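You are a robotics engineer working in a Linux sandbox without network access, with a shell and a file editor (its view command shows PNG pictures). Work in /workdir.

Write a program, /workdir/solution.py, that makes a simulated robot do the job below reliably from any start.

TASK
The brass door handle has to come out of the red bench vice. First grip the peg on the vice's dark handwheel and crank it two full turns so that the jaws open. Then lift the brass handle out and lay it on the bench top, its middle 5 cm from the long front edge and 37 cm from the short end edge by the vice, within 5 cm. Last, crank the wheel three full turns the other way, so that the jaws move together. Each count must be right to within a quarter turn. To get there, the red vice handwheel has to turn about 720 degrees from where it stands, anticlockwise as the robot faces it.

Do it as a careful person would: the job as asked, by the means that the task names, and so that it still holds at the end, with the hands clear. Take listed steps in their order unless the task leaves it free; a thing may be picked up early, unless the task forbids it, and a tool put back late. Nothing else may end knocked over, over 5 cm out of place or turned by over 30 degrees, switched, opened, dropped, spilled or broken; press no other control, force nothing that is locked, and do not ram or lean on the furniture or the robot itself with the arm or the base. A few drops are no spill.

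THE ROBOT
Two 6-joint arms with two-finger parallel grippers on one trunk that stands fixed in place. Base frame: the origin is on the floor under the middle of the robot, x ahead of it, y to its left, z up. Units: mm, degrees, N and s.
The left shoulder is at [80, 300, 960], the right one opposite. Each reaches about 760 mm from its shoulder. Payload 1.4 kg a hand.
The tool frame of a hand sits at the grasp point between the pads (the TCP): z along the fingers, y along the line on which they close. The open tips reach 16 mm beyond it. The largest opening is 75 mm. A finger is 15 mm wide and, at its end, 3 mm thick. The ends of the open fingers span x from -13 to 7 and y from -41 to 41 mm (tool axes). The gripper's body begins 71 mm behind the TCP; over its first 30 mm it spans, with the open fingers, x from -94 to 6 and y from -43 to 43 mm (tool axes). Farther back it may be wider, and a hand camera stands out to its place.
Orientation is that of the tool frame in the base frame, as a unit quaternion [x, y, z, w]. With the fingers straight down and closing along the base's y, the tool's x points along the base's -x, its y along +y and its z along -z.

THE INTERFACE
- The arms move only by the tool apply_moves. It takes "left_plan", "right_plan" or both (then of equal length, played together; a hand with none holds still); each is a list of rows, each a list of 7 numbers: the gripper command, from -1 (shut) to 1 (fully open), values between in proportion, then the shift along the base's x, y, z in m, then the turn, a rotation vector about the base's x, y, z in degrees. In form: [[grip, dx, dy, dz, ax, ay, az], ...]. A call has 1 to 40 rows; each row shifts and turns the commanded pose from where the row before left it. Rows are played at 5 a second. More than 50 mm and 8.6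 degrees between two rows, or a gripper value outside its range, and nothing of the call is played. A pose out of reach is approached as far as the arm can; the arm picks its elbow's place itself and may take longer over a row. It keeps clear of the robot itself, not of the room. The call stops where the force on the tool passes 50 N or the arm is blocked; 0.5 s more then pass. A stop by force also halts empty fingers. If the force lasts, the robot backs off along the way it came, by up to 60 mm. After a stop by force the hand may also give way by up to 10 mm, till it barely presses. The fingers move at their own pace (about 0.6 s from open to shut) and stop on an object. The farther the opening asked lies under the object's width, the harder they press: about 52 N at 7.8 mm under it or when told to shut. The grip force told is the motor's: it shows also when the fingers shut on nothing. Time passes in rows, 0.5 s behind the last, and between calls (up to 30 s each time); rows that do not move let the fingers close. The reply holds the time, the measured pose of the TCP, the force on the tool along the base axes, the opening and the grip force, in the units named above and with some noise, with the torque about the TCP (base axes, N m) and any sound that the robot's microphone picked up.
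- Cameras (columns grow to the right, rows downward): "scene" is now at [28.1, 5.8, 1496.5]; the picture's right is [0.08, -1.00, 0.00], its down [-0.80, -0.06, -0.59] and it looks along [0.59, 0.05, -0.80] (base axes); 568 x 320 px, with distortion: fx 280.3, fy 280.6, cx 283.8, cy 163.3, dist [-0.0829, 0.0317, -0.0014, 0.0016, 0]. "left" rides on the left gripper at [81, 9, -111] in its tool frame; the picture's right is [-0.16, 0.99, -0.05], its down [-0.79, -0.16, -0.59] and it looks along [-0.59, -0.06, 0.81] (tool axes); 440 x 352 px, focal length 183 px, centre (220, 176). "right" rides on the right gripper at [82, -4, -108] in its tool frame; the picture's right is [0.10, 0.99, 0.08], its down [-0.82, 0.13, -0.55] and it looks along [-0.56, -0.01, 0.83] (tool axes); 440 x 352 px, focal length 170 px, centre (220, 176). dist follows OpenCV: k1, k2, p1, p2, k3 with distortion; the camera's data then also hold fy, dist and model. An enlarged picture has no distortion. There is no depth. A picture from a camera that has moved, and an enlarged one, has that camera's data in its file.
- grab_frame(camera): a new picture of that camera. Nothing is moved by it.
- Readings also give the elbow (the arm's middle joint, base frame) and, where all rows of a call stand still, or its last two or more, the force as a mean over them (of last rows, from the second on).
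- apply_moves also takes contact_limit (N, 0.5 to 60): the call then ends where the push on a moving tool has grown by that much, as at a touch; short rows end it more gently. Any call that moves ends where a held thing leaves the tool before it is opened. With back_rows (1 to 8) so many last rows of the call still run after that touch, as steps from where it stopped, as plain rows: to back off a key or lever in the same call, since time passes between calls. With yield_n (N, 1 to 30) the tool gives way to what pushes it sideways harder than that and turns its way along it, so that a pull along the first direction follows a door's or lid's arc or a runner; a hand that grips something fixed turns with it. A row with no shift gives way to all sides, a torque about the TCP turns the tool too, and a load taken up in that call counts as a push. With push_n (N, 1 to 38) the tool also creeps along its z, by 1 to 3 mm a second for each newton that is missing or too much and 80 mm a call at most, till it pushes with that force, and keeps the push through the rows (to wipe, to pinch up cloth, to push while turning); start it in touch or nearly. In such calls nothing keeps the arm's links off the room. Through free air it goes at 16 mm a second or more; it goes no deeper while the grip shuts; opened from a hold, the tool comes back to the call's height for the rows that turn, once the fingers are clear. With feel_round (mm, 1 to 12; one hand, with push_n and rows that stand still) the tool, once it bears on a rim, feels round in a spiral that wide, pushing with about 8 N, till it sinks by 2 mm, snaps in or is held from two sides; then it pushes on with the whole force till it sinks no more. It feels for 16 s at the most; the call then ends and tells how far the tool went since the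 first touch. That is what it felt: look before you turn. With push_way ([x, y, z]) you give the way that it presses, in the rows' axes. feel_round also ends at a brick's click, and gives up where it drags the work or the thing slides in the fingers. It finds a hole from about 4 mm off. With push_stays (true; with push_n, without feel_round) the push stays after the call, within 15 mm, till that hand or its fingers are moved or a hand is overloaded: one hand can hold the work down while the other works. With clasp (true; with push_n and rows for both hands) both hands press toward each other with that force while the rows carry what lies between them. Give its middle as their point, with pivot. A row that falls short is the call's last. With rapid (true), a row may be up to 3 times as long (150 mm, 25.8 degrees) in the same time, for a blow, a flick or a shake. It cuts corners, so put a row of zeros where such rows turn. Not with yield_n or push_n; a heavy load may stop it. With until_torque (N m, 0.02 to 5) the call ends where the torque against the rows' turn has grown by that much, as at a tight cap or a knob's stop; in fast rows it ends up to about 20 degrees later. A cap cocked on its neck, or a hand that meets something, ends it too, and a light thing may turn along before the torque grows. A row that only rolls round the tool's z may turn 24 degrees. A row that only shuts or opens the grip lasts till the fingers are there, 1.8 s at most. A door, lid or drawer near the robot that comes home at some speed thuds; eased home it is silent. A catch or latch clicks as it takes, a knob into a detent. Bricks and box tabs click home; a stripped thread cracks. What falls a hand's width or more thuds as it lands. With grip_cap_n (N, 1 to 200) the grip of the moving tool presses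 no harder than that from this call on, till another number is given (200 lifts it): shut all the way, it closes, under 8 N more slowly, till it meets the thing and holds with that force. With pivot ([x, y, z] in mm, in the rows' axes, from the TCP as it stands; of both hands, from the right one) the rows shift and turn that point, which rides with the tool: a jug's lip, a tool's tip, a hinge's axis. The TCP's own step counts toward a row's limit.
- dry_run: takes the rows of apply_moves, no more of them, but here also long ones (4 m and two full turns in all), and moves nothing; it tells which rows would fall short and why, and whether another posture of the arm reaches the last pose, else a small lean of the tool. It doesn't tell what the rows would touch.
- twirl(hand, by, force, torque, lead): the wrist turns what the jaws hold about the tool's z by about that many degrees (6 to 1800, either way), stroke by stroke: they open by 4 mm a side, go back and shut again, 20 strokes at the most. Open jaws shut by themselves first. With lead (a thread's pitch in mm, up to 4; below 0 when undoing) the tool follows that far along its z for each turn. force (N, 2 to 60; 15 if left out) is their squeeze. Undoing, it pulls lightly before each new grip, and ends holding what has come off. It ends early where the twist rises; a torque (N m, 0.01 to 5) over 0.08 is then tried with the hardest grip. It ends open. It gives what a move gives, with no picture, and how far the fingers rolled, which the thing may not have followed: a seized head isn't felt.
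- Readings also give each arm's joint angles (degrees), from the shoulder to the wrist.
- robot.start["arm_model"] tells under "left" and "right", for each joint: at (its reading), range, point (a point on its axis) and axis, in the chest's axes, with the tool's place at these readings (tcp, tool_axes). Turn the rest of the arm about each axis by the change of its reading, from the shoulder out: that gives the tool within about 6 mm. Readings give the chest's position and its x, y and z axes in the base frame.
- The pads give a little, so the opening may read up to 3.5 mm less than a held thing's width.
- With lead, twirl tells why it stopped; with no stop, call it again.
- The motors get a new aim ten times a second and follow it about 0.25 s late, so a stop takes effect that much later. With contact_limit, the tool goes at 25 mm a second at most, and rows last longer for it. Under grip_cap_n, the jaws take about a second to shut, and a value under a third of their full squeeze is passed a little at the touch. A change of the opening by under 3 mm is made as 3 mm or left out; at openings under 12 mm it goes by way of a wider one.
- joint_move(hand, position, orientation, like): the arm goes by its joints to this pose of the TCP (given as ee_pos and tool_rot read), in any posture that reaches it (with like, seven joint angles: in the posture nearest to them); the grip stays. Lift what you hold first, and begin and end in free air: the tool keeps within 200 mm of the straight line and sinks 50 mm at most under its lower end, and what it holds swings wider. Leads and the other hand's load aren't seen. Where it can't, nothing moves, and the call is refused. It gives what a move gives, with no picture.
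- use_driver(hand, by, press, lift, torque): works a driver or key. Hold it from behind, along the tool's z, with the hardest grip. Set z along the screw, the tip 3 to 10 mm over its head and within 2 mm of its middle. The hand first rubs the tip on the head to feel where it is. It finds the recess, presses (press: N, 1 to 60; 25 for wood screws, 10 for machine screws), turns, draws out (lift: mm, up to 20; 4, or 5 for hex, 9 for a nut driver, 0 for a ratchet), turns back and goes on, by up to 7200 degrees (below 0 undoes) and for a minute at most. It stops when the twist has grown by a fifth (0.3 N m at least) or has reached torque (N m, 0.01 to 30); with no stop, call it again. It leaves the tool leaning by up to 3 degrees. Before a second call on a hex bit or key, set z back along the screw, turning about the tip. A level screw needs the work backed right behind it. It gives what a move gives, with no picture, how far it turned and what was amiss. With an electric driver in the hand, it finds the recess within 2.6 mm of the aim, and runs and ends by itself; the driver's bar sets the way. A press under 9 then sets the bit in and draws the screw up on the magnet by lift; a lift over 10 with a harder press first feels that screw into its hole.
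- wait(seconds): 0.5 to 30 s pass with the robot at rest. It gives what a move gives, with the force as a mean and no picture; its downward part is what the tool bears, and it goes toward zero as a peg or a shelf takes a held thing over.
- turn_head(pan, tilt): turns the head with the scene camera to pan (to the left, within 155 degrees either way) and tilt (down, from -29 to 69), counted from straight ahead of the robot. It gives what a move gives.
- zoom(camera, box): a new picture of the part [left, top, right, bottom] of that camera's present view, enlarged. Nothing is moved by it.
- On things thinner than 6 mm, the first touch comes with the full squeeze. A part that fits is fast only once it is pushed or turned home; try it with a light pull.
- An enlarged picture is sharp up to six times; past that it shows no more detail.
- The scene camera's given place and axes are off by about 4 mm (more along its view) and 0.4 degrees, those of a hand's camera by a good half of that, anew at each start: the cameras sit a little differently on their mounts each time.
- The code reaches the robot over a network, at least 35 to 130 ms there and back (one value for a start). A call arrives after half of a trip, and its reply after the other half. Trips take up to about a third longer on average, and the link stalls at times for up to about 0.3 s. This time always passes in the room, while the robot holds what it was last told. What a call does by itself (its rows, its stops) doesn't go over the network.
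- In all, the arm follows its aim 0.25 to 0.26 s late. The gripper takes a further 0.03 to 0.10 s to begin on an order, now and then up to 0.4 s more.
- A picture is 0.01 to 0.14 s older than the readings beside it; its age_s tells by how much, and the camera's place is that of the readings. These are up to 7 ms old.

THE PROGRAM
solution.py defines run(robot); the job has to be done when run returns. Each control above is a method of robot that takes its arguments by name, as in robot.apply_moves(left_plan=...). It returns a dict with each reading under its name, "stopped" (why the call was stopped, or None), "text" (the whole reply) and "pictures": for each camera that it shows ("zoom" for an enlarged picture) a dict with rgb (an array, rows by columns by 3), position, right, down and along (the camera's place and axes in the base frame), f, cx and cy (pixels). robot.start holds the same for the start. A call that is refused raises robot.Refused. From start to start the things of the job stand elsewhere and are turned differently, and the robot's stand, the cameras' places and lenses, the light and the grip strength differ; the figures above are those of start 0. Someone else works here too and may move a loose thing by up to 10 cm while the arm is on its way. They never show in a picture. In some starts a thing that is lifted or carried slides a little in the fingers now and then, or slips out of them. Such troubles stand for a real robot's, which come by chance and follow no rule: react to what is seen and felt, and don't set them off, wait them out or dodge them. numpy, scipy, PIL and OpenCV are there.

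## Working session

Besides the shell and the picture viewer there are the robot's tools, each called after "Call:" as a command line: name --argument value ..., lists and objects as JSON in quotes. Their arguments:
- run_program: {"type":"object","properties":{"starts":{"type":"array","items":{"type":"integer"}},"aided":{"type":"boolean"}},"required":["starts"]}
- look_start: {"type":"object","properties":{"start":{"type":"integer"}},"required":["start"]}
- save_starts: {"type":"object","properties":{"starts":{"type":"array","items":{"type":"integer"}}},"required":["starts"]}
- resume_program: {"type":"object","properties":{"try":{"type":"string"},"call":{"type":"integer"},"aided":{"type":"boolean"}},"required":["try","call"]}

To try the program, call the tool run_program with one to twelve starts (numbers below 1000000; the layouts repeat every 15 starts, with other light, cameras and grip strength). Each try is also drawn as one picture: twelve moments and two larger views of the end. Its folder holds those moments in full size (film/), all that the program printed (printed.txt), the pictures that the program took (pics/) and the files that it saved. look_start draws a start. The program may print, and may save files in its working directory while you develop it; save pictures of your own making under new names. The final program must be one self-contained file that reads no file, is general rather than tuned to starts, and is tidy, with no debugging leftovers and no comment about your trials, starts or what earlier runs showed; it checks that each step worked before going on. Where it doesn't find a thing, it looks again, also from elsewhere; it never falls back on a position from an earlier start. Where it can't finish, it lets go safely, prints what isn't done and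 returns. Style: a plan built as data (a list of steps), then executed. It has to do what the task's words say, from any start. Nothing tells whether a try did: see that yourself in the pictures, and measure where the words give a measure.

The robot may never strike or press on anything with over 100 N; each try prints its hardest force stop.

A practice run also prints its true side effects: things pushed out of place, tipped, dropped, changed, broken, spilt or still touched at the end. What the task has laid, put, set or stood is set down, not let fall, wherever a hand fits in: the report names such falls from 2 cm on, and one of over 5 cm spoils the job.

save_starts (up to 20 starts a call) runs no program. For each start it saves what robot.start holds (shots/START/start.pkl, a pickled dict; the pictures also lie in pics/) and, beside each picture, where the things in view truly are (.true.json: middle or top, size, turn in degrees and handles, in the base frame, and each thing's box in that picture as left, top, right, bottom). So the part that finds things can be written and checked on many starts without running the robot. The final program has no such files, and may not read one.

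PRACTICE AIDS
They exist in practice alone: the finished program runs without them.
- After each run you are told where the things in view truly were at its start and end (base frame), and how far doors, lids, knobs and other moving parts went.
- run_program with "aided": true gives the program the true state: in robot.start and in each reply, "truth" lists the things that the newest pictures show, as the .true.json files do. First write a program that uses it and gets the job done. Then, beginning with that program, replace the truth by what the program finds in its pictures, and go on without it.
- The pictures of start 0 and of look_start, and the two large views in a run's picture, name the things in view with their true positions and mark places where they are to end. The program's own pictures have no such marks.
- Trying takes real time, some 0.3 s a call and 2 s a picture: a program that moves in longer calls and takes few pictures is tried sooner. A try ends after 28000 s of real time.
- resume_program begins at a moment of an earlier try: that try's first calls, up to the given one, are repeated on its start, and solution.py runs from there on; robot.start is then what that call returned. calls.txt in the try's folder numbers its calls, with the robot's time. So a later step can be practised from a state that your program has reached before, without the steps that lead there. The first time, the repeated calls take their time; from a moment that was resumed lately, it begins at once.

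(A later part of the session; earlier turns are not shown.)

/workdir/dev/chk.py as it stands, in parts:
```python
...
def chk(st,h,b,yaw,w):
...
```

View /workdir/runs/041_start300/film.png

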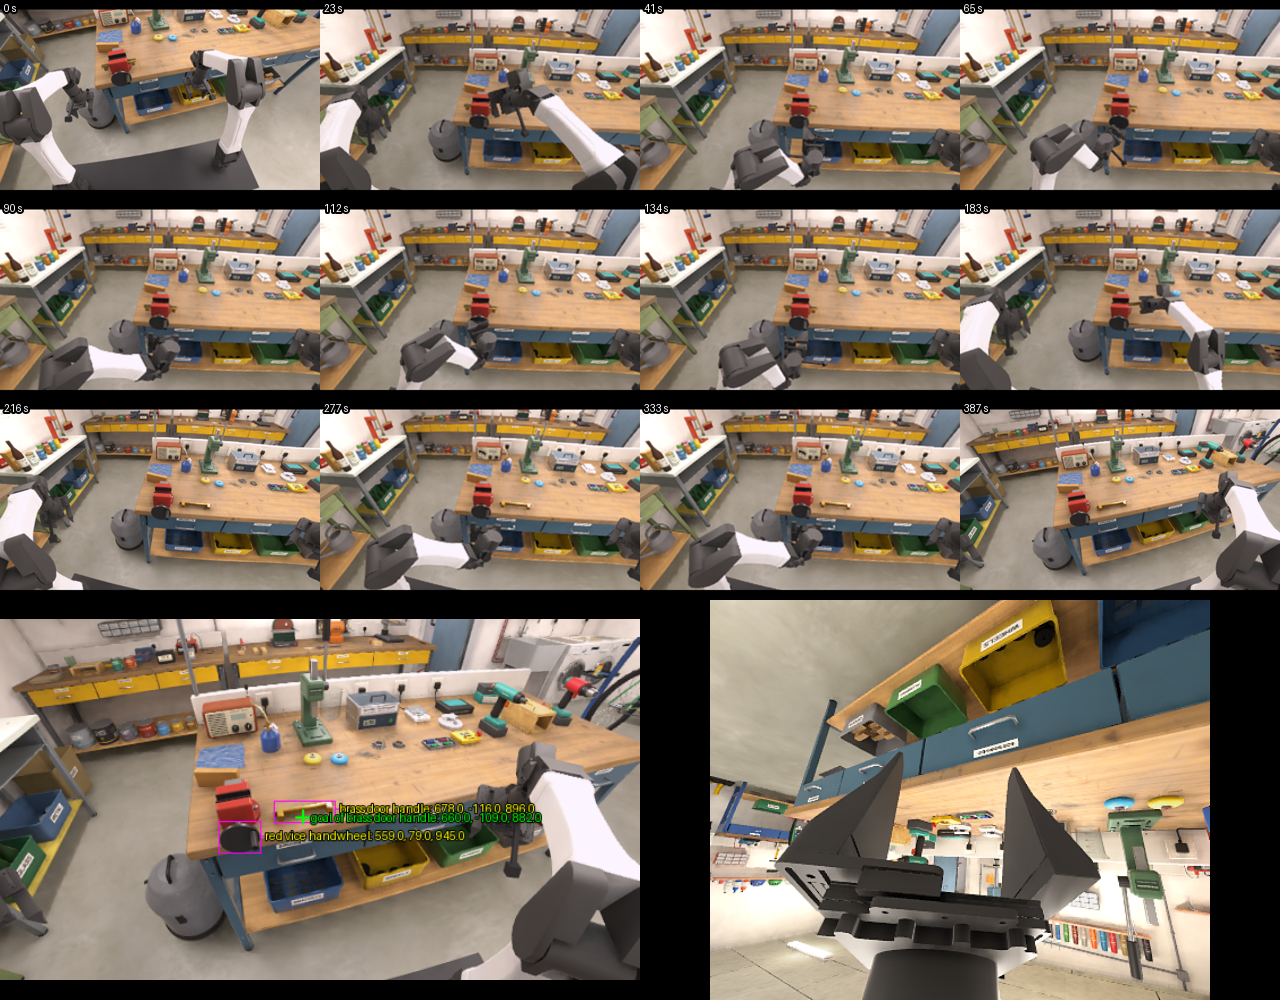

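View /workdir/runs/041_start305/film.png

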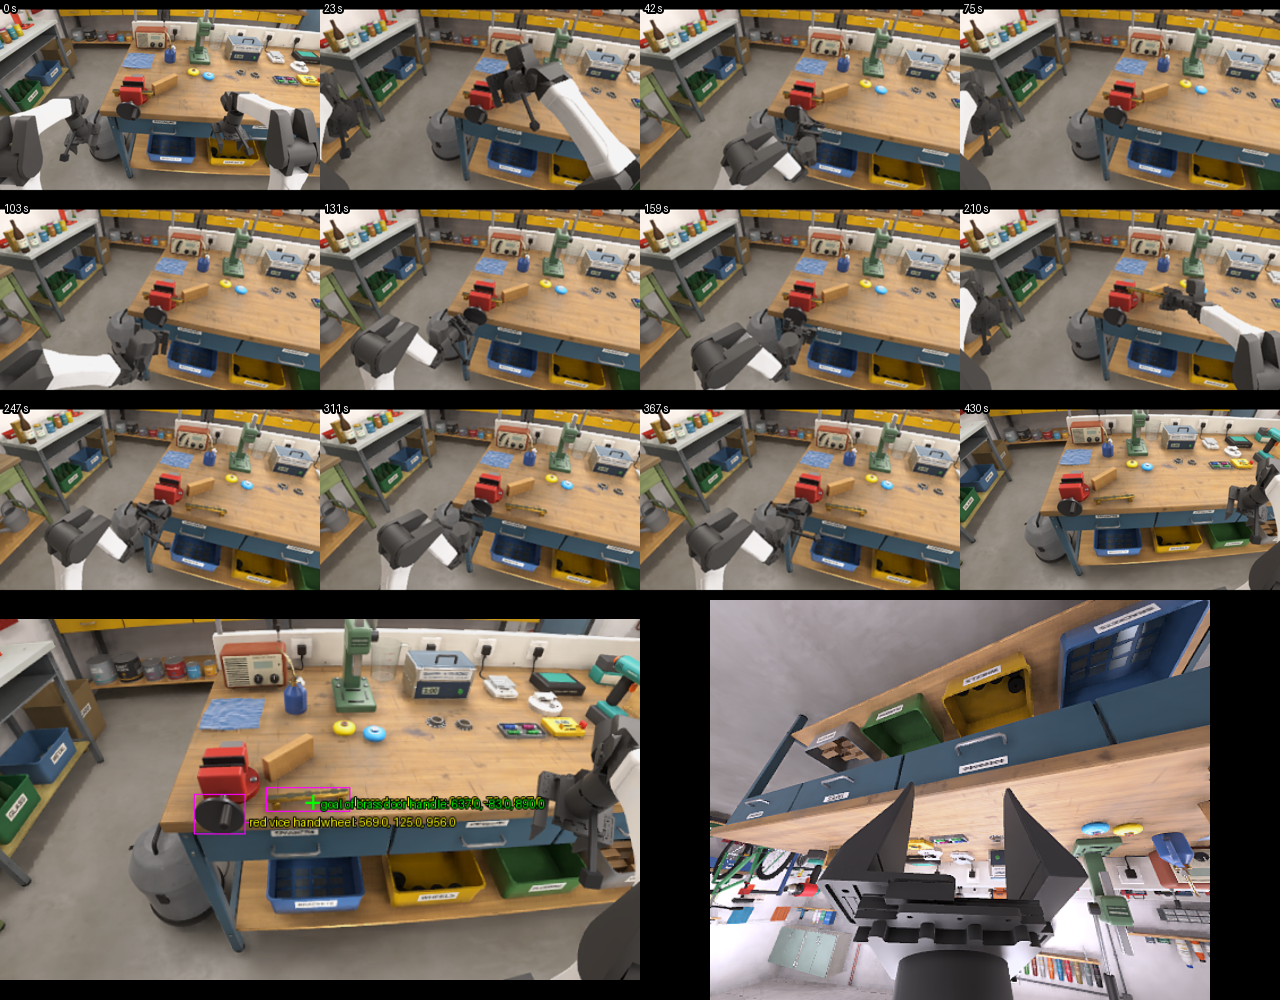

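Call:
run_program --starts '[311,312,313,4021,4037,4053,4069,4085,4101,4117,4124,4140]'

```text
start 311: the program ran to its end; ended at 315 s after 151 calls; force stops 0; side effects: none; picture: runs/042_start311/film.png
truly, at the start (base frame, mm): red vice handwheel middle [598.0, 45.0, 948.0], turned to 1740.0 degrees (shut 0.0, open 3600.0); brass door handle middle [679.0, -24.0, 955.0], turned 48.0 degrees; screwdrivers drawer middle [283.0, -574.0, 750.0], slid to -0.0 (shut 0.0, open 340.0); spanners drawer middle [633.0, -196.0, 750.0], slid to 0.0 (shut 0.0, open 340.0); skate wheel middle [595.0, -519.0, 897.0], turned 115.0 degrees; second skate wheel bearing middle [595.0, -519.0, 912.0], slid to 0.0 (shut 0.0, open 7.0); red vice jaw middle [673.0, -18.0, 962.0], slid to 29.0 (shut 0.0, open 60.0); oak batten middle [730.0, -313.0, 920.0], turned -122.0 degrees; skate wheel middle [690.0, -448.0, 897.0], turned -2.0 degrees; skate wheel bearing middle [690.0, -448.0, 912.0], slid to 0.0 (shut 0.0, open 7.0)
truly, at the end (base frame, mm): red vice handwheel middle [602.0, 41.0, 948.0], turned to 1382.9 degrees (shut 0.0, open 3600.0); brass door handle middle [535.0, -165.0, 902.0], turned 51.0 degrees; main bench top [316.0, -955.0, 885.0], turned -133.0 degrees; second skate wheel bearing middle [595.0, -519.0, 912.0], slid to 0.0 (shut 0.0, open 7.0); skate wheel middle [595.0, -519.0, 897.0], turned 115.0 degrees; screwdrivers drawer middle [283.0, -574.0, 750.0], slid to -0.0 (shut 0.0, open 340.0); large bicycle sprocket middle [498.0, -715.0, 893.0], turned 47.0 degrees; small bicycle sprocket middle [422.0, -767.0, 893.0], turned 47.0 degrees; rechargeable cell middle [276.0, -843.0, 896.0], turned -133.0 degrees; skate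 wheel bearing middle [690.0, -448.0, 912.0], slid to 0.0 (shut 0.0, open 7.0); skate wheel middle [690.0, -448.0, 897.0], turned -2.0 degrees; alkaline cell middle [299.0, -865.0, 896.0], turned -133.0 degrees; cell tray middle [264.0, -880.0, 892.0], turned -133.0 degrees; rechargeable cell middle [228.0, -894.0, 896.0], turned -133.0 degrees
truly, parts that move: red vice handwheel turns from 0 (shut) to 3600 (open) degrees: 1740 at the start, 1382.9 to 2455.4 on the way, 1382.9 at the end; screwdrivers drawer slides from 0 (shut) to 340 (open) mm: -0 at the start, -0 to -0 on the way, -0 at the end; spanners drawer slides from 0 (shut) to 340 (open) mm: 0 at the start, 0 to 0 on the way, 0 at the end; second skate wheel bearing slides from 0 (shut) to 7 (open) mm: 0 at the start, 0 to 0 on the way, 0 at the end; red vice jaw slides from 0 (shut) to 60 (open) mm: 29 at the start, 23 to 40.9 on the way, 23 at the end; skate wheel bearing slides from 0 (shut) to 7 (open) mm: 0 at the start, 0 to 0 on the way, 0 at the end
Done: find the vice
Done: survey the vice, the handle and the bench
Done: measure their size and distance
Done: crank the jaws open by two turns
Done: lay the handle on the bench
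Done: crank the jaws together by three turns
Done: see that the handle still lies in its place

start 312: the program ran to its end; ended at 322 s after 159 calls; force stops 0; side effects: none; picture: runs/042_start312/film.png
truly, at the start (base frame, mm): red vice handwheel middle [609.0, -79.0, 939.0], turned to 1740.0 degrees (shut 0.0, open 3600.0); brass door handle middle [680.0, -161.0, 946.0], turned 38.0 degrees; main bench top [178.0, -1025.0, 876.0], turned -142.0 degrees; spanners drawer middle [608.0, -323.0, 741.0], slid to 0.0 (shut 0.0, open 340.0); screwdrivers drawer middle [204.0, -643.0, 741.0], slid to 0.0 (shut 0.0, open 340.0); red vice jaw middle [674.0, -153.0, 953.0], slid to 29.0 (shut 0.0, open 60.0); skate wheel middle [608.0, -572.0, 888.0], turned 5.0 degrees; skate wheel bearing middle [608.0, -572.0, 903.0], slid to 0.0 (shut 0.0, open 7.0)
truly, at the end (base frame, mm): red vice handwheel middle [613.0, -84.0, 938.0], turned to 1378.6 degrees (shut 0.0, open 3600.0); brass door handle middle [510.0, -273.0, 893.0], turned 40.0 degrees; main bench top [178.0, -1025.0, 876.0], turned -142.0 degrees; second skate wheel bearing middle [521.0, -624.0, 903.0], slid to 0.0 (shut 0.0, open 7.0); skate wheel middle [521.0, -624.0, 888.0], turned 108.0 degrees; screwdrivers drawer middle [204.0, -643.0, 741.0], slid to 0.0 (shut 0.0, open 340.0); skate wheel bearing middle [608.0, -572.0, 903.0], slid to 0.0 (shut 0.0, open 7.0); large bicycle sprocket middle [394.0, -815.0, 883.0], turned 38.0 degrees; skate wheel middle [608.0, -572.0, 888.0], turned 5.0 degrees; small bicycle sprocket middle [311.0, -855.0, 883.0], turned 38.0 degrees; rechargeable cell middle [155.0, -907.0, 887.0], turned -142.0 degrees
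truly, parts that move: red vice handwheel turns from 0 (shut) to 3600 (open) degrees: 1740 at the start, 1378.6 to 2458.2 on the way, 1378.6 at the end; spanners drawer slides from 0 (shut) to 340 (open) mm: 0 at the start, 0 to 0 on the way, 0 at the end; screwdrivers drawer slides from 0 (shut) to 340 (open) mm: 0 at the start, 0 to 0 on the way, 0 at the end; red vice jaw slides from 0 (shut) to 60 (open) mm: 29 at the start, 23 to 41 on the way, 23 at the end; skate wheel bearing slides from 0 (shut) to 7 (open) mm: 0 at the start, 0 to 0 on the way, 0 at the end; second skate wheel bearing slides from 0 (shut) to 7 (open) mm: 0 at the start, 0 to 0 on the way, 0 at the end
Done: find the vice
Done: survey the vice, the handle and the bench
Done: measure their size and distance
Done: crank the jaws open by two turns
Done: lay the handle on the bench
Done: crank the jaws together by three turns
Done: see that the handle still lies in its place

start 313: the program ran to its end; ended at 335 s after 163 calls; force stops 0; side effects: none; picture: runs/042_start313/film.png
truly, at the start (base frame, mm): red vice handwheel middle [620.0, -45.0, 935.0], turned to 1740.0 degrees (shut 0.0, open 3600.0); brass door handle middle [691.0, -126.0, 942.0], turned 39.0 degrees; main bench top [191.0, -991.0, 872.0], turned -141.0 degrees; spanners drawer middle [618.0, -288.0, 737.0], slid to 0.0 (shut 0.0, open 340.0); red vice jaw middle [684.0, -118.0, 949.0], slid to 29.0 (shut 0.0, open 60.0); oak batten middle [726.0, -396.0, 907.0], turned -158.0 degrees; skate wheel middle [637.0, -543.0, 884.0], turned 84.0 degrees; screwdrivers drawer middle [215.0, -609.0, 737.0], slid to 0.0 (shut 0.0, open 340.0)
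truly, at the end (base frame, mm): red vice handwheel middle [625.0, -48.0, 937.0], turned to 1409.5 degrees (shut 0.0, open 3600.0); brass door handle middle [533.0, -256.0, 886.0], turned 33.0 degrees; second skate wheel bearing middle [546.0, -606.0, 899.0], slid to 0.0 (shut 0.0, open 7.0); skate wheel middle [546.0, -606.0, 884.0], turned 41.0 degrees; large bicycle sprocket middle [407.0, -781.0, 880.0], turned 39.0 degrees; screwdrivers drawer middle [215.0, -609.0, 737.0], slid to 0.0 (shut 0.0, open 340.0); small bicycle sprocket middle [324.0, -821.0, 880.0], turned 39.0 degrees; skate wheel bearing middle [637.0, -543.0, 899.0], slid to 0.0 (shut 0.0, open 7.0); skate wheel middle [637.0, -543.0, 884.0], turned 84.0 degrees; arbor press ram middle [694.0, -724.0, 1103.0], slid to 0.0 (shut 0.0, open 60.0)
truly, parts that move: red vice handwheel turns from 0 (shut) to 3600 (open) degrees: 1740 at the start, 1409.5 to 2485.7 on the way, 1409.5 at the end; spanners drawer slides from 0 (shut) to 340 (open) mm: 0 at the start, 0 to 0 on the way, 0 at the end; red vice jaw slides from 0 (shut) to 60 (open) mm: 29 at the start, 23.5 to 41.4 on the way, 23.5 at the end; screwdrivers drawer slides from 0 (shut) to 340 (open) mm: 0 at the start, 0 to 0 on the way, 0 at the end; skate wheel bearing slides from 0 (shut) to 7 (open) mm: 0 at the start, 0 to 0 on the way, 0 at the end; arbor press ram slides from 0 (shut) to 60 (open) mm: 0 at the start, 0 to 0 on the way, 0 at the end; second skate wheel bearing slides from 0 (shut) to 7 (open) mm: 0 at the start, 0 to 0 on the way, 0 at the end
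Done: find the vice
Done: survey the vice, the handle and the bench
Done: measure their size and distance
Done: crank the jaws open by two turns
Done: lay the handle on the bench
Done: crank the jaws together by three turns
Done: see that the handle still lies in its place

start 4021: the program ran to its end; ended at 387 s after 207 calls; force stops 0; side effects: none; picture: runs/042_start4021/film.png
truly, at the start (base frame, mm): red vice handwheel middle [619.0, -22.0, 942.0], turned to 1740.0 degrees (shut 0.0, open 3600.0); brass door handle middle [695.0, -98.0, 949.0], turned 42.0 degrees; screwdrivers drawer middle [254.0, -612.0, 744.0], slid to 0.0 (shut 0.0, open 340.0); spanners drawer middle [634.0, -266.0, 744.0], slid to 0.0 (shut 0.0, open 340.0); skate wheel middle [569.0, -583.0, 891.0], turned 120.0 degrees; second skate wheel bearing middle [569.0, -583.0, 906.0], slid to 0.0 (shut 0.0, open 7.0); skate wheel middle [663.0, -508.0, 891.0], turned 36.0 degrees; skate wheel bearing middle [663.0, -508.0, 906.0], slid to 0.0 (shut 0.0, open 7.0); red vice jaw middle [689.0, -91.0, 956.0], slid to 29.0 (shut 0.0, open 60.0)
truly, at the end (base frame, mm): red vice handwheel middle [624.0, -26.0, 943.0], turned to 1392.3 degrees (shut 0.0, open 3600.0); brass door handle middle [541.0, -220.0, 896.0], turned 41.0 degrees; main bench top [254.0, -995.0, 879.0], turned -138.0 degrees; second skate wheel bearing middle [569.0, -583.0, 906.0], slid to 0.0 (shut 0.0, open 7.0); skate wheel middle [569.0, -583.0, 891.0], turned 120.0 degrees; screwdrivers drawer middle [254.0, -612.0, 744.0], slid to 0.0 (shut 0.0, open 340.0); large bicycle sprocket middle [456.0, -771.0, 886.0], turned 42.0 degrees; small bicycle sprocket middle [376.0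, -817.0, 886.0], turned 42.0 degrees; skate wheel bearing middle [663.0, -508.0, 906.0], slid to 0.0 (shut 0.0, open 7.0); skate wheel middle [663.0, -508.0, 891.0], turned 36.0 degrees; rechargeable cell middle [224.0, -880.0, 890.0], turned -138.0 degrees; alkaline cell middle [245.0, -904.0, 890.0], turned -138.0 degrees
truly, parts that move: red vice handwheel turns from 0 (shut) to 3600 (open) degrees: 1740 at the start, 1392.3 to 2456.7 on the way, 1392.3 at the end; screwdrivers drawer slides from 0 (shut) to 340 (open) mm: 0 at the start, 0 to 0 on the way, 0 at the end; spanners drawer slides from 0 (shut) to 340 (open) mm: 0 at the start, 0 to 0 on the way, 0 at the end; second skate wheel bearing slides from 0 (shut) to 7 (open) mm: 0 at the start, 0 to 0 on the way, 0 at the end; skate wheel bearing slides from 0 (shut) to 7 (open) mm: 0 at the start, 0 to 0 on the way, 0 at the end; red vice jaw slides from 0 (shut) to 60 (open) mm: 29 at the start, 23.2 to 40.9 on the way, 23.2 at the end
Done: find the vice
Done: survey the vice, the handle and the bench
Done: measure their size and distance
Done: crank the jaws open by two turns
Trying again: the handle slipped out of the fingers
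Done: lay the handle on the bench
Done: crank the jaws together by three turns
Done: see that the handle still lies in its place

start 4037: the program ran to its end; ended at 326 s after 152 calls; force stops 0; side effects: none; picture: runs/042_start4037/film.png
truly, at the start (base frame, mm): red vice handwheel middle [648.0, 2.0, 943.0], turned to 1740.0 degrees (shut 0.0, open 3600.0); brass door handle middle [726.0, -73.0, 951.0], turned 44.0 degrees; screwdrivers drawer middle [297.0, -598.0, 746.0], slid to 0.0 (shut 0.0, open 340.0); skate wheel middle [615.0, -544.0, 893.0], turned 33.0 degrees; second skate wheel bearing middle [615.0, -544.0, 908.0], slid to 0.0 (shut 0.0, open 7.0); spanners drawer middle [669.0, -241.0, 746.0], slid to 0.0 (shut 0.0, open 340.0); skate wheel middle [697.0, -483.0, 893.0], turned 54.0 degrees; skate wheel bearing middle [697.0, -483.0, 908.0], slid to 0.0 (shut 0.0, open 7.0)
truly, at the end (base frame, mm): red vice handwheel middle [652.0, -3.0, 943.0], turned to 1379.6 degrees (shut 0.0, open 3600.0); brass door handle middle [585.0, -217.0, 895.0], turned 39.0 degrees; main bench top [308.0, -980.0, 881.0], turned -136.0 degrees; screwdrivers drawer middle [297.0, -598.0, 746.0], slid to 0.0 (shut 0.0, open 340.0); second skate wheel bearing middle [615.0, -544.0, 908.0], slid to 0.0 (shut 0.0, open 7.0); skate wheel middle [615.0, -544.0, 893.0], turned 33.0 degrees; large bicycle sprocket middle [504.0, -751.0, 888.0], turned 44.0 degrees; small bicycle sprocket middle [425.0, -799.0, 888.0], turned 44.0 degrees; rechargeable cell middle [274.0, -866.0, 892.0], turned -136.0 degrees; skate wheel bearing middle [697.0, -483.0, 908.0], slid to 0.0 (shut 0.0, open 7.0); skate wheel middle [697.0, -483.0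, 893.0], turned 54.0 degrees; alkaline cell middle [296.0, -889.0, 892.0], turned -136.0 degrees; cell tray middle [260.0, -902.0, 888.0], turned -136.0 degrees
truly, parts that move: red vice handwheel turns from 0 (shut) to 3600 (open) degrees: 1740 at the start, 1379.6 to 2458.2 on the way, 1379.6 at the end; screwdrivers drawer slides from 0 (shut) to 340 (open) mm: 0 at the start, 0 to 0 on the way, 0 at the end; second skate wheel bearing slides from 0 (shut) to 7 (open) mm: 0 at the start, 0 to 0 on the way, 0 at the end; spanners drawer slides from 0 (shut) to 340 (open) mm: 0 at the start, 0 to 0 on the way, 0 at the end; skate wheel bearing slides from 0 (shut) to 7 (open) mm: 0 at the start, 0 to 0 on the way, 0 at the end; red vice jaw slides from 0 (shut) to 60 (open) mm: 29 at the start, 23 to 41 on the way, 23 at the end
Done: find the vice
Done: survey the vice, the handle and the bench
Done: measure their size and distance
Done: crank the jaws open by two turns
Done: lay the handle on the bench
Done: crank the jaws together by three turns
Done: see that the handle still lies in its place

start 4053: the program ran to its end; ended at 306 s after 153 calls; force stops 0; side effects: none; picture: runs/042_start4053/film.png
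truly, at the start (base frame, mm): red vice handwheel middle [597.0, 74.0, 962.0], turned to 1740.0 degrees (shut 0.0, open 3600.0); brass door handle middle [684.0, 6.0, 970.0], turned 49.0 degrees; screwdrivers drawer middle [301.0, -569.0, 761.0], slid to 0.0 (shut 0.0, open 347.0); spanners drawer middle [643.0, -170.0, 761.0], slid to 0.0 (shut 0.0, open 347.0); red vice jaw middle [676.0, 13.0, 977.0], slid to 29.6 (shut 0.0, open 61.0); skate wheel middle [629.0, -502.0, 911.0], turned 114.0 degrees; second skate wheel bearing middle [629.0, -502.0, 926.0], slid to 0.0 (shut 0.0, open 7.0)
truly, at the end (base frame, mm): red vice handwheel middle [602.0, 70.0, 963.0], turned to 1381.2 degrees (shut 0.0, open 3600.0); brass door handle middle [550.0, -139.0, 916.0], turned 42.0 degrees; main bench top [350.0, -957.0, 899.0], turned -131.0 degrees; screwdrivers drawer middle [301.0, -569.0, 761.0], slid to 0.0 (shut 0.0, open 347.0); large bicycle sprocket middle [526.0, -705.0, 906.0], turned 49.0 degrees; second skate wheel bearing middle [629.0, -502.0, 926.0], slid to 0.0 (shut 0.0, open 7.0); small bicycle sprocket middle [451.0, -761.0, 906.0], turned 49.0 degrees; skate wheel middle [629.0, -502.0, 911.0], turned 114.0 degrees; rechargeable cell middle [304.0, -844.0, 910.0], turned -131.0 degrees; alkaline cell middle [329.0, -865.0, 910.0], turned -131.0 degrees; skate wheel bearing middle [710.0, -430.0, 926.0], slid to 0.0 (shut 0.0, open 7.0); skate wheel middle [710.0, -430.0, 911.0], turned 104.0 degrees; cell tray middle [293.0, -882.0, 906.0], turned -131.0 degrees; rechargeable cell middle [258.0, -898.0, 910.0], turned -131.0 degrees
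truly, parts that move: red vice handwheel turns from 0 (shut) to 3600 (open) degrees: 1740 at the start, 1381.2 to 2460.5 on the way, 1381.2 at the end; screwdrivers drawer slides from 0 (shut) to 347 (open) mm: 0 at the start, 0 to 0 on the way, 0 at the end; spanners drawer slides from 0 (shut) to 347 (open) mm: 0 at the start, 0 to 0 on the way, 0 at the end; red vice jaw slides from 0 (shut) to 61 (open) mm: 29.6 at the start, 23.5 to 41.8 on the way, 23.5 at the end; second skate wheel bearing slides from 0 (shut) to 7 (open) mm: 0 at the start, 0 to 0 on the way, 0 at the end; skate wheel bearing slides from 0 (shut) to 7 (open) mm: 0 at the start, 0 to 0 on the way, 0 at the end
Done: find the vice
Done: survey the vice, the handle and the bench
Done: measure their size and distance
Done: crank the jaws open by two turns
Done: lay the handle on the bench
Done: crank the jaws together by three turns
Done: see that the handle still lies in its place

start 4069: the program ran to its end; ended at 453 s after 231 calls; force stops 0; side effects: none; picture: runs/042_start4069/film.png
truly, at the start (base frame, mm): red vice handwheel middle [649.0, 16.0, 966.0], turned to 1740.0 degrees (shut 0.0, open 3600.0); brass door handle middle [729.0, -60.0, 973.0], turned 44.0 degrees; screwdrivers drawer middle [295.0, -595.0, 765.0], slid to 0.0 (shut 0.0, open 346.0); spanners drawer middle [672.0, -231.0, 765.0], slid to 0.0 (shut 0.0, open 346.0); skate wheel middle [629.0, -552.0, 914.0], turned 63.0 degrees; second skate wheel bearing middle [629.0, -552.0, 930.0], slid to 0.0 (shut 0.0, open 7.0)
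truly, at the end (base frame, mm): red vice handwheel middle [654.0, 13.0, 967.0], turned to 1399.5 degrees (shut 0.0, open 3600.0); brass door handle middle [577.0, -184.0, 919.0], turned 44.0 degrees; main bench top [307.0, -985.0, 902.0], turned -136.0 degrees; screwdrivers drawer middle [295.0, -595.0, 765.0], slid to 0.0 (shut 0.0, open 346.0); second skate wheel bearing middle [629.0, -552.0, 930.0], slid to 0.0 (shut 0.0, open 7.0); skate wheel middle [629.0, -552.0, 914.0], turned 63.0 degrees; large bicycle sprocket middle [505.0, -751.0, 910.0], turned 44.0 degrees; small bicycle sprocket middle [425.0, -800.0, 910.0], turned 44.0 degrees; skate wheel bearing middle [711.0, -476.0, 930.0], slid to 0.0 (shut 0.0, open 7.0); skate wheel middle [711.0, -476.0, 914.0], turned 96.0 degrees; rechargeable cell middle [272.0, -868.0, 913.0], turned -136.0 degrees; alkaline cell middle [295.0, -892.0, 913.0], turned -136.0 degrees
truly, parts that move: red vice handwheel turns from 0 (shut) to 3600 (open) degrees: 1740 at the start, 1399.4 to 2441.5 on the way, 1399.5 at the end; screwdrivers drawer slides from 0 (shut) to 346 (open) mm: 0 at the start, 0 to 0 on the way, 0 at the end; spanners drawer slides from 0 (shut) to 346 (open) mm: 0 at the start, 0 to 0 on the way, 0 at the end; second skate wheel bearing slides from 0 (shut) to 7 (open) mm: 0 at the start, 0 to 0 on the way, 0 at the end; skate wheel bearing slides from 0 (shut) to 7 (open) mm: 0 at the start, 0 to 0 on the way, 0 at the end; red vice jaw slides from 0 (shut) to 61 (open) mm: 29.5 at the start, 23.7 to 41.4 on the way, 23.7 at the end
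Done: find the vice
Done: survey the vice, the handle and the bench
Done: measure their size and distance
Done: crank the jaws open by two turns
Done: lay the handle on the bench
Done: crank the jaws together by three turns
Done: see that the handle still lies in its place

start 4085: the program ran to its end; ended at 324 s after 151 calls; force stops 0; side effects: none; picture: runs/042_start4085/film.png
truly, at the start (base frame, mm): red vice handwheel middle [563.0, 124.0, 954.0], turned to 1740.0 degrees (shut 0.0, open 3600.0); brass door handle middle [673.0, 118.0, 961.0], turned 84.0 degrees; red vice jaw middle [663.0, 119.0, 969.0], slid to 29.6 (shut 0.0, open 61.0); screwdrivers drawer middle [683.0, -573.0, 752.0], slid to 0.0 (shut 0.0, open 347.0); spanners drawer middle [739.0, -51.0, 752.0], slid to 0.0 (shut 0.0, open 347.0)
truly, at the end (base frame, mm): red vice handwheel middle [569.0, 124.0, 954.0], turned to 1380.7 degrees (shut 0.0, open 3600.0); brass door handle middle [635.0, -73.0, 907.0], turned 87.0 degrees; main bench top [943.0, -864.0, 890.0], turned -96.0 degrees
truly, parts that move: red vice handwheel turns from 0 (shut) to 3600 (open) degrees: 1740 at the start, 1380.7 to 2453.5 on the way, 1380.7 at the end; red vice jaw slides from 0 (shut) to 61 (open) mm: 29.6 at the start, 23.5 to 41.7 on the way, 23.5 at the end; screwdrivers drawer slides from 0 (shut) to 347 (open) mm: 0 at the start, 0 to 0 on the way, 0 at the end; spanners drawer slides from 0 (shut) to 347 (open) mm: 0 at the start, 0 to 0 on the way, 0 at the end; skate wheel bearing slides from 0 (shut) to 7 (open) mm: 0 at the start, 0 to 0 on the way, 0 at the end; second skate wheel bearing slides from 0 (shut) to 7 (open) mm: 0 at the start, 0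 to 0 on the way, 0 at the end
Done: find the vice
Done: survey the vice, the handle and the bench
Done: measure their size and distance
Done: crank the jaws open by two turns
Done: lay the handle on the bench
Done: crank the jaws together by three turns
Done: see that the handle still lies in its place

start 4101: the program ran to its end; ended at 319 s after 159 calls; force stops 0; side effects: none; picture: runs/042_start4101/film.png
truly, at the start (base frame, mm): red vice handwheel middle [644.0, 3.0, 947.0], turned to 1740.0 degrees (shut 0.0, open 3600.0); brass door handle middle [717.0, -73.0, 954.0], turned 41.0 degrees; screwdrivers drawer middle [270.0, -582.0, 749.0], slid to 0.0 (shut 0.0, open 340.0); spanners drawer middle [655.0, -241.0, 749.0], slid to 0.0 (shut 0.0, open 340.0); skate wheel middle [585.0, -554.0, 896.0], turned 13.0 degrees; second skate wheel bearing middle [585.0, -554.0, 911.0], slid to 0.0 (shut 0.0, open 7.0); skate wheel middle [670.0, -485.0, 896.0], turned 85.0 degrees; skate wheel bearing middle [670.0, -485.0, 911.0], slid to 0.0 (shut 0.0, open 7.0)
truly, at the end (base frame, mm): red vice handwheel middle [648.0, -2.0, 947.0], turned to 1381.2 degrees (shut 0.0, open 3600.0); brass door handle middle [574.0, -219.0, 899.0], turned 38.0 degrees; main bench top [265.0, -965.0, 884.0], turned -138.0 degrees; second skate wheel bearing middle [585.0, -554.0, 911.0], slid to 0.0 (shut 0.0, open 7.0); skate wheel middle [585.0, -554.0, 896.0], turned 13.0 degrees; screwdrivers drawer middle [270.0, -582.0, 749.0], slid to 0.0 (shut 0.0, open 340.0); large bicycle sprocket middle [469.0, -744.0, 891.0], turned 42.0 degrees; small bicycle sprocket middle [389.0, -788.0, 891.0], turned 42.0 degrees; skate wheel bearing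 middle [670.0, -485.0, 911.0], slid to 0.0 (shut 0.0, open 7.0); skate wheel middle [670.0, -485.0, 896.0], turned 85.0 degrees; rechargeable cell middle [236.0, -849.0, 895.0], turned -138.0 degrees; alkaline cell middle [257.0, -873.0, 895.0], turned -138.0 degrees; oak batten middle [739.0, -418.0, 919.0], turned 170.0 degrees; cell tray middle [220.0, -884.0, 891.0], turned -138.0 degrees
truly, parts that move: red vice handwheel turns from 0 (shut) to 3600 (open) degrees: 1740 at the start, 1381.2 to 2457.9 on the way, 1381.2 at the end; screwdrivers drawer slides from 0 (shut) to 340 (open) mm: 0 at the start, 0 to 0 on the way, 0 at the end; spanners drawer slides from 0 (shut) to 340 (open) mm: 0 at the start, 0 to 0 on the way, 0 at the end; second skate wheel bearing slides from 0 (shut) to 7 (open) mm: 0 at the start, 0 to 0 on the way, 0 at the end; skate wheel bearing slides from 0 (shut) to 7 (open) mm: 0 at the start, 0 to 0 on the way, 0 at the end; red vice jaw slides from 0 (shut) to 60 (open) mm: 29 at the start, 23 to 41 on the way, 23 at the end
Done: find the vice
Done: survey the vice, the handle and the bench
Done: measure their size and distance
Done: crank the jaws open by two turns
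Done: lay the handle on the bench
Done: crank the jaws together by three turns
Done: see that the handle still lies in its place

start 4117: the program ran to its end; ended at 323 s after 156 calls; force stops 0; side effects: none; picture: runs/042_start4117/film.png
truly, at the start (base frame, mm): red vice handwheel middle [625.0, 58.0, 953.0], turned to 1740.0 degrees (shut 0.0, open 3600.0); brass door handle middle [713.0, -6.0, 960.0], turned 51.0 degrees; screwdrivers drawer middle [357.0, -583.0, 755.0], slid to 0.0 (shut 0.0, open 340.0); spanners drawer middle [678.0, -180.0, 755.0], slid to 0.0 (shut 0.0, open 340.0); skate wheel middle [663.0, -505.0, 902.0], turned 57.0 degrees; second skate wheel bearing middle [663.0, -505.0, 917.0], slid to 0.0 (shut 0.0, open 7.0); red vice jaw middle [704.0, 1.0, 967.0], slid to 29.0 (shut 0.0, open 60.0); skate wheel middle [735.0, -432.0, 902.0], turned 0.0 degrees
truly, at the end (base frame, mm): red vice handwheel middle [629.0, 54.0, 953.0], turned to 1381.0 degrees (shut 0.0, open 3600.0); brass door handle middle [575.0, -158.0, 907.0], turned 52.0 degrees; main bench top [419.0, -961.0, 890.0], turned -129.0 degrees; screwdrivers drawer middle [357.0, -583.0, 755.0], slid to 0.0 (shut 0.0, open 340.0); second skate wheel bearing middle [663.0, -505.0, 917.0], slid to 0.0 (shut 0.0, open 7.0); skate wheel middle [663.0, -505.0, 902.0], turned 57.0 degrees; small bicycle sprocket middle [511.0, -765.0, 897.0], turned 51.0 degrees; large bicycle sprocket middle [582.0, -707.0, 897.0], turned 51.0 degrees; rechargeable cell middle [370.0, -852.0, 901.0], turned -129.0 degrees; alkaline cell middle [395.0, -871.0, 901.0], turned -129.0 degrees; skate wheel bearing middle [735.0, -432.0, 917.0], slid to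 0.0 (shut 0.0, open 7.0); skate wheel middle [735.0, -432.0, 902.0], turned 0.0 degrees; cell tray middle [361.0, -889.0, 897.0], turned -129.0 degrees
truly, parts that move: red vice handwheel turns from 0 (shut) to 3600 (open) degrees: 1740 at the start, 1381 to 2460.7 on the way, 1381 at the end; screwdrivers drawer slides from 0 (shut) to 340 (open) mm: 0 at the start, 0 to 0 on the way, 0 at the end; spanners drawer slides from 0 (shut) to 340 (open) mm: 0 at the start, 0 to 0 on the way, 0 at the end; second skate wheel bearing slides from 0 (shut) to 7 (open) mm: 0 at the start, 0 to 0 on the way, 0 at the end; red vice jaw slides from 0 (shut) to 60 (open) mm: 29 at the start, 23 to 41 on the way, 23 at the end; skate wheel bearing slides from 0 (shut) to 7 (open) mm: 0 at the start, 0 to 0 on the way, 0 at the end
Done: find the vice
Done: survey the vice, the handle and the bench
Done: measure their size and distance
Done: crank the jaws open by two turns
Done: lay the handle on the bench
Done: crank the jaws together by three turns
Done: see that the handle still lies in its place

start 4124: the program ran to its end; ended at 362 s after 189 calls; force stops 0; side effects: none; picture: runs/042_start4124/film.png
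truly, at the start (base frame, mm): red vice handwheel middle [376.0, 511.0, 935.0], turned to 1751.2 degrees (shut 0.0, open 3600.0); brass door handle middle [485.0, 512.0, 941.0], turned 89.0 degrees; red vice jaw middle [474.0, 513.0, 948.0], slid to 29.2 (shut 0.0, open 60.0); screwdrivers drawer middle [550.0, -162.0, 736.0], slid to 0.0 (shut 0.0, open 340.0)
truly, at the end (base frame, mm): red vice handwheel middle [382.0, 511.0, 935.0], turned to 1400.1 degrees (shut 0.0, open 3600.0); brass door handle middle [470.0, 313.0, 888.0], turned 89.0 degrees; main bench top [828.0, -426.0, 871.0], turned -91.0 degrees; red vice jaw middle [480.0, 513.0, 948.0], slid to 23.3 (shut 0.0, open 60.0); tapes drawer middle [538.0, -677.0, 736.0], slid to 0.0 (shut 0.0, open 340.0); rechargeable cell middle [721.0, -438.0, 882.0], turned -91.0 degrees; cell tester slide middle [719.0, -613.0, 910.0], slid to -0.0 (shut 0.0, open 9.0); screwdriver bit middle [671.0, -762.0, 1081.0], turned to -0.0 degrees (shut 0.0, open 360.0); rechargeable cell middle [723.0, -368.0, 882.0], turned -91.0 degrees
truly, parts that move: red vice handwheel turns from 0 (shut) to 3600 (open) degrees: 1751.2 at the start, 1400.1 to 2471.7 on the way, 1400.1 at the end; red vice jaw slides from 0 (shut) to 60 (open) mm: 29.2 at the start, 23.3 to 41.2 on the way, 23.3 at the end; screwdrivers drawer slides from 0 (shut) to 340 (open) mm: 0 at the start, 0 to 0 on the way, 0 at the end; tapes drawer slides from 0 (shut) to 340 (open) mm: 0 at the start, 0 to 0 on the way, 0 at the end; cell tester slide slides from 0 (shut) to 9 (open) mm: -0 at the start, -0 to -0 on the way, -0 at the end; spanners drawer slides from 0 (shut) to 340 (open) mm: 0 at the start, 0 to 0 on the way, 0 at the end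; skate wheel bearing slides from 0 (shut) to 7 (open) mm: 0 at the start, 0 to 0 on the way, 0 at the end; second skate wheel bearing slides from 0 (shut) to 7 (open) mm: 0 at the start, 0 to 0 on the way, 0 at the end
Done: find the vice
Done: survey the vice, the handle and the bench
Done: measure their size and distance
Done: crank the jaws open by two turns
Done: lay the handle on the bench
Done: crank the jaws together by three turns
Done: see that the handle still lies in its place

start 4140: the program ran to its end; ended at 376 s after 181 calls; force stops 0; side effects: none; picture: runs/042_start4140/film.png
truly, at the start (base frame, mm): red vice handwheel middle [553.0, 79.0, 945.0], turned to 1740.0 degrees (shut 0.0, open 3600.0); brass door handle middle [660.0, 91.0, 952.0], turned 94.0 degrees; main bench top [1091.0, -810.0, 882.0], turned -86.0 degrees; red vice jaw middle [650.0, 91.0, 960.0], slid to 29.0 (shut 0.0, open 60.0); spanners drawer middle [753.0, -60.0, 747.0], slid to 0.0 (shut 0.0, open 340.0)
truly, at the end (base frame, mm): red vice handwheel middle [559.0, 80.0, 945.0], turned to 1379.8 degrees (shut 0.0, open 3600.0); brass door handle middle [667.0, -114.0, 896.0], turned 94.0 degrees; main bench top [1091.0, -810.0, 882.0], turned -86.0 degrees
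truly, parts that move: red vice handwheel turns from 0 (shut) to 3600 (open) degrees: 1740 at the start, 1379.8 to 2466.7 on the way, 1379.8 at the end; red vice jaw slides from 0 (shut) to 60 (open) mm: 29 at the start, 23 to 41.1 on the way, 23 at the end; spanners drawer slides from 0 (shut) to 340 (open) mm: 0 at the start, 0 to 0 on the way, 0 at the end; second skate wheel bearing slides from 0 (shut) to 7 (open) mm: 0 at the start, 0 to 0 on the way, 0 at the end; screwdrivers drawer slides from 0 (shut) to 340 (open) mm: 0 at the start, 0 to 0 on the way, 0 at the end
Done: find the vice
Done: survey the vice, the handle and the bench
Done: measure their size and distance
Done: crank the jaws open by two turns
Done: lay the handle on the bench
Done: crank the jaws together by three turns
Done: see that the handle still lies in its place
```

```bash
cd /workdir/dev && python3 - <<'E'
from chk import chk
chk(311,(535,-165,902),(316,-955,885),-133,(1740,2455.4,1382.9))
chk(312,(510,-273,893),(178,-1025,876),-142,(1740,2458.2,1378.6))
chk(313,(533,-256,886),(191,-991,872),-141,(1740,2485.7,1409.5))
chk(4021,(541,-220,896),(254,-995,879),-138,(1740,2456.7,1392.3))
chk(4037,(585,-217,895),(308,-980,881),-136,(1740,2458.2,1379.6))
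chk(4053,(550,-139,916),(350,-957,899),-131,(1740,2460.5,1381.2))
chk(4069,(577,-184,919),(307,-985,902),-136,(1740,2441.5,1399.5))
chk(4085,(635,-73,907),(943,-864,890),-96,(1740,2453.5,1380.7))
chk(4101,(574,-219,899),(265,-965,884),-138,(1740,2457.9,1381.2))
chk(4117,(575,-158,907),(419,-961,890),-129,(1740,2460.7,1381))
chk(4124,(470,313,888),(828,-426,871),-91,(1751.2,2471.7,1400.1))
chk(4140,(667,-114,896),(1091,-810,882),-86,(1740,2466.7,1379.8))
E
cmp ../solution.py clean_v2.py && cmp ../solution.py ../runs/042_start4140/solution.py && echo same file
python3 - <<'E'
from PIL import Image, ImageDraw
import glob,re
runs=sorted(glob.glob('/workdir/runs/04[12]_start*'),key=lambda p:int(p.split('start')[-1]))
W,H=320,180
M=Image.new('RGB',(4*W,6*H))
for i,r in enumerate(runs):
    f=sorted(glob.glob(r+'/pics/*_zoom.png'))[-1]
    im=Image.open(f).convert('RGB').resize((W,H))
    ImageDraw.Draw(im).text((4,4),r.split('start')[-1],fill=(255,255,0))
    M.paste(im,((i%4)*W,(i//4)*H))
M.save('/workdir/dev/final_views.png')
E
```

```text
311 end 363 front 41 off 11 (worst with yaw rounding 15) dz 17 open err -5 close err -8
312 end 365 front 32 off 19 (worst with yaw rounding 25) dz 17 open err -2 close err -0
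313 end 362 front 64 off 16 (worst with yaw rounding 23) dz 14 open err 26 close err -4
4021 end 358 front 36 off 18 (worst with yaw rounding 22) dz 17 open err -3 close err -16
4037 end 361 front 64 off 16 (worst with yaw rounding 23) dz 14 open err -2 close err -1
4053 end 363 front 43 off 10 (worst with yaw rounding 14) dz 17 open err 0 close err -1
4069 end 358 front 39 off 16 (worst with yaw rounding 19) dz 17 open err -18 close err -38
4085 end 357 front 39 off 17 (worst with yaw rounding 20) dz 17 open err -6 close err -7
4101 end 361 front 72 off 24 (worst with yaw rounding 31) dz 15 open err -2 close err -3
4117 end 368 front 36 off 14 (worst with yaw rounding 20) dz 17 open err 1 close err -0
4124 end 357 front 49 off 13 (worst with yaw rounding 17) dz 17 open err 0 close err -8
4140 end 366 front 46 off 6 (worst with yaw rounding 11) dz 14 open err 7 close err 7
same file
```

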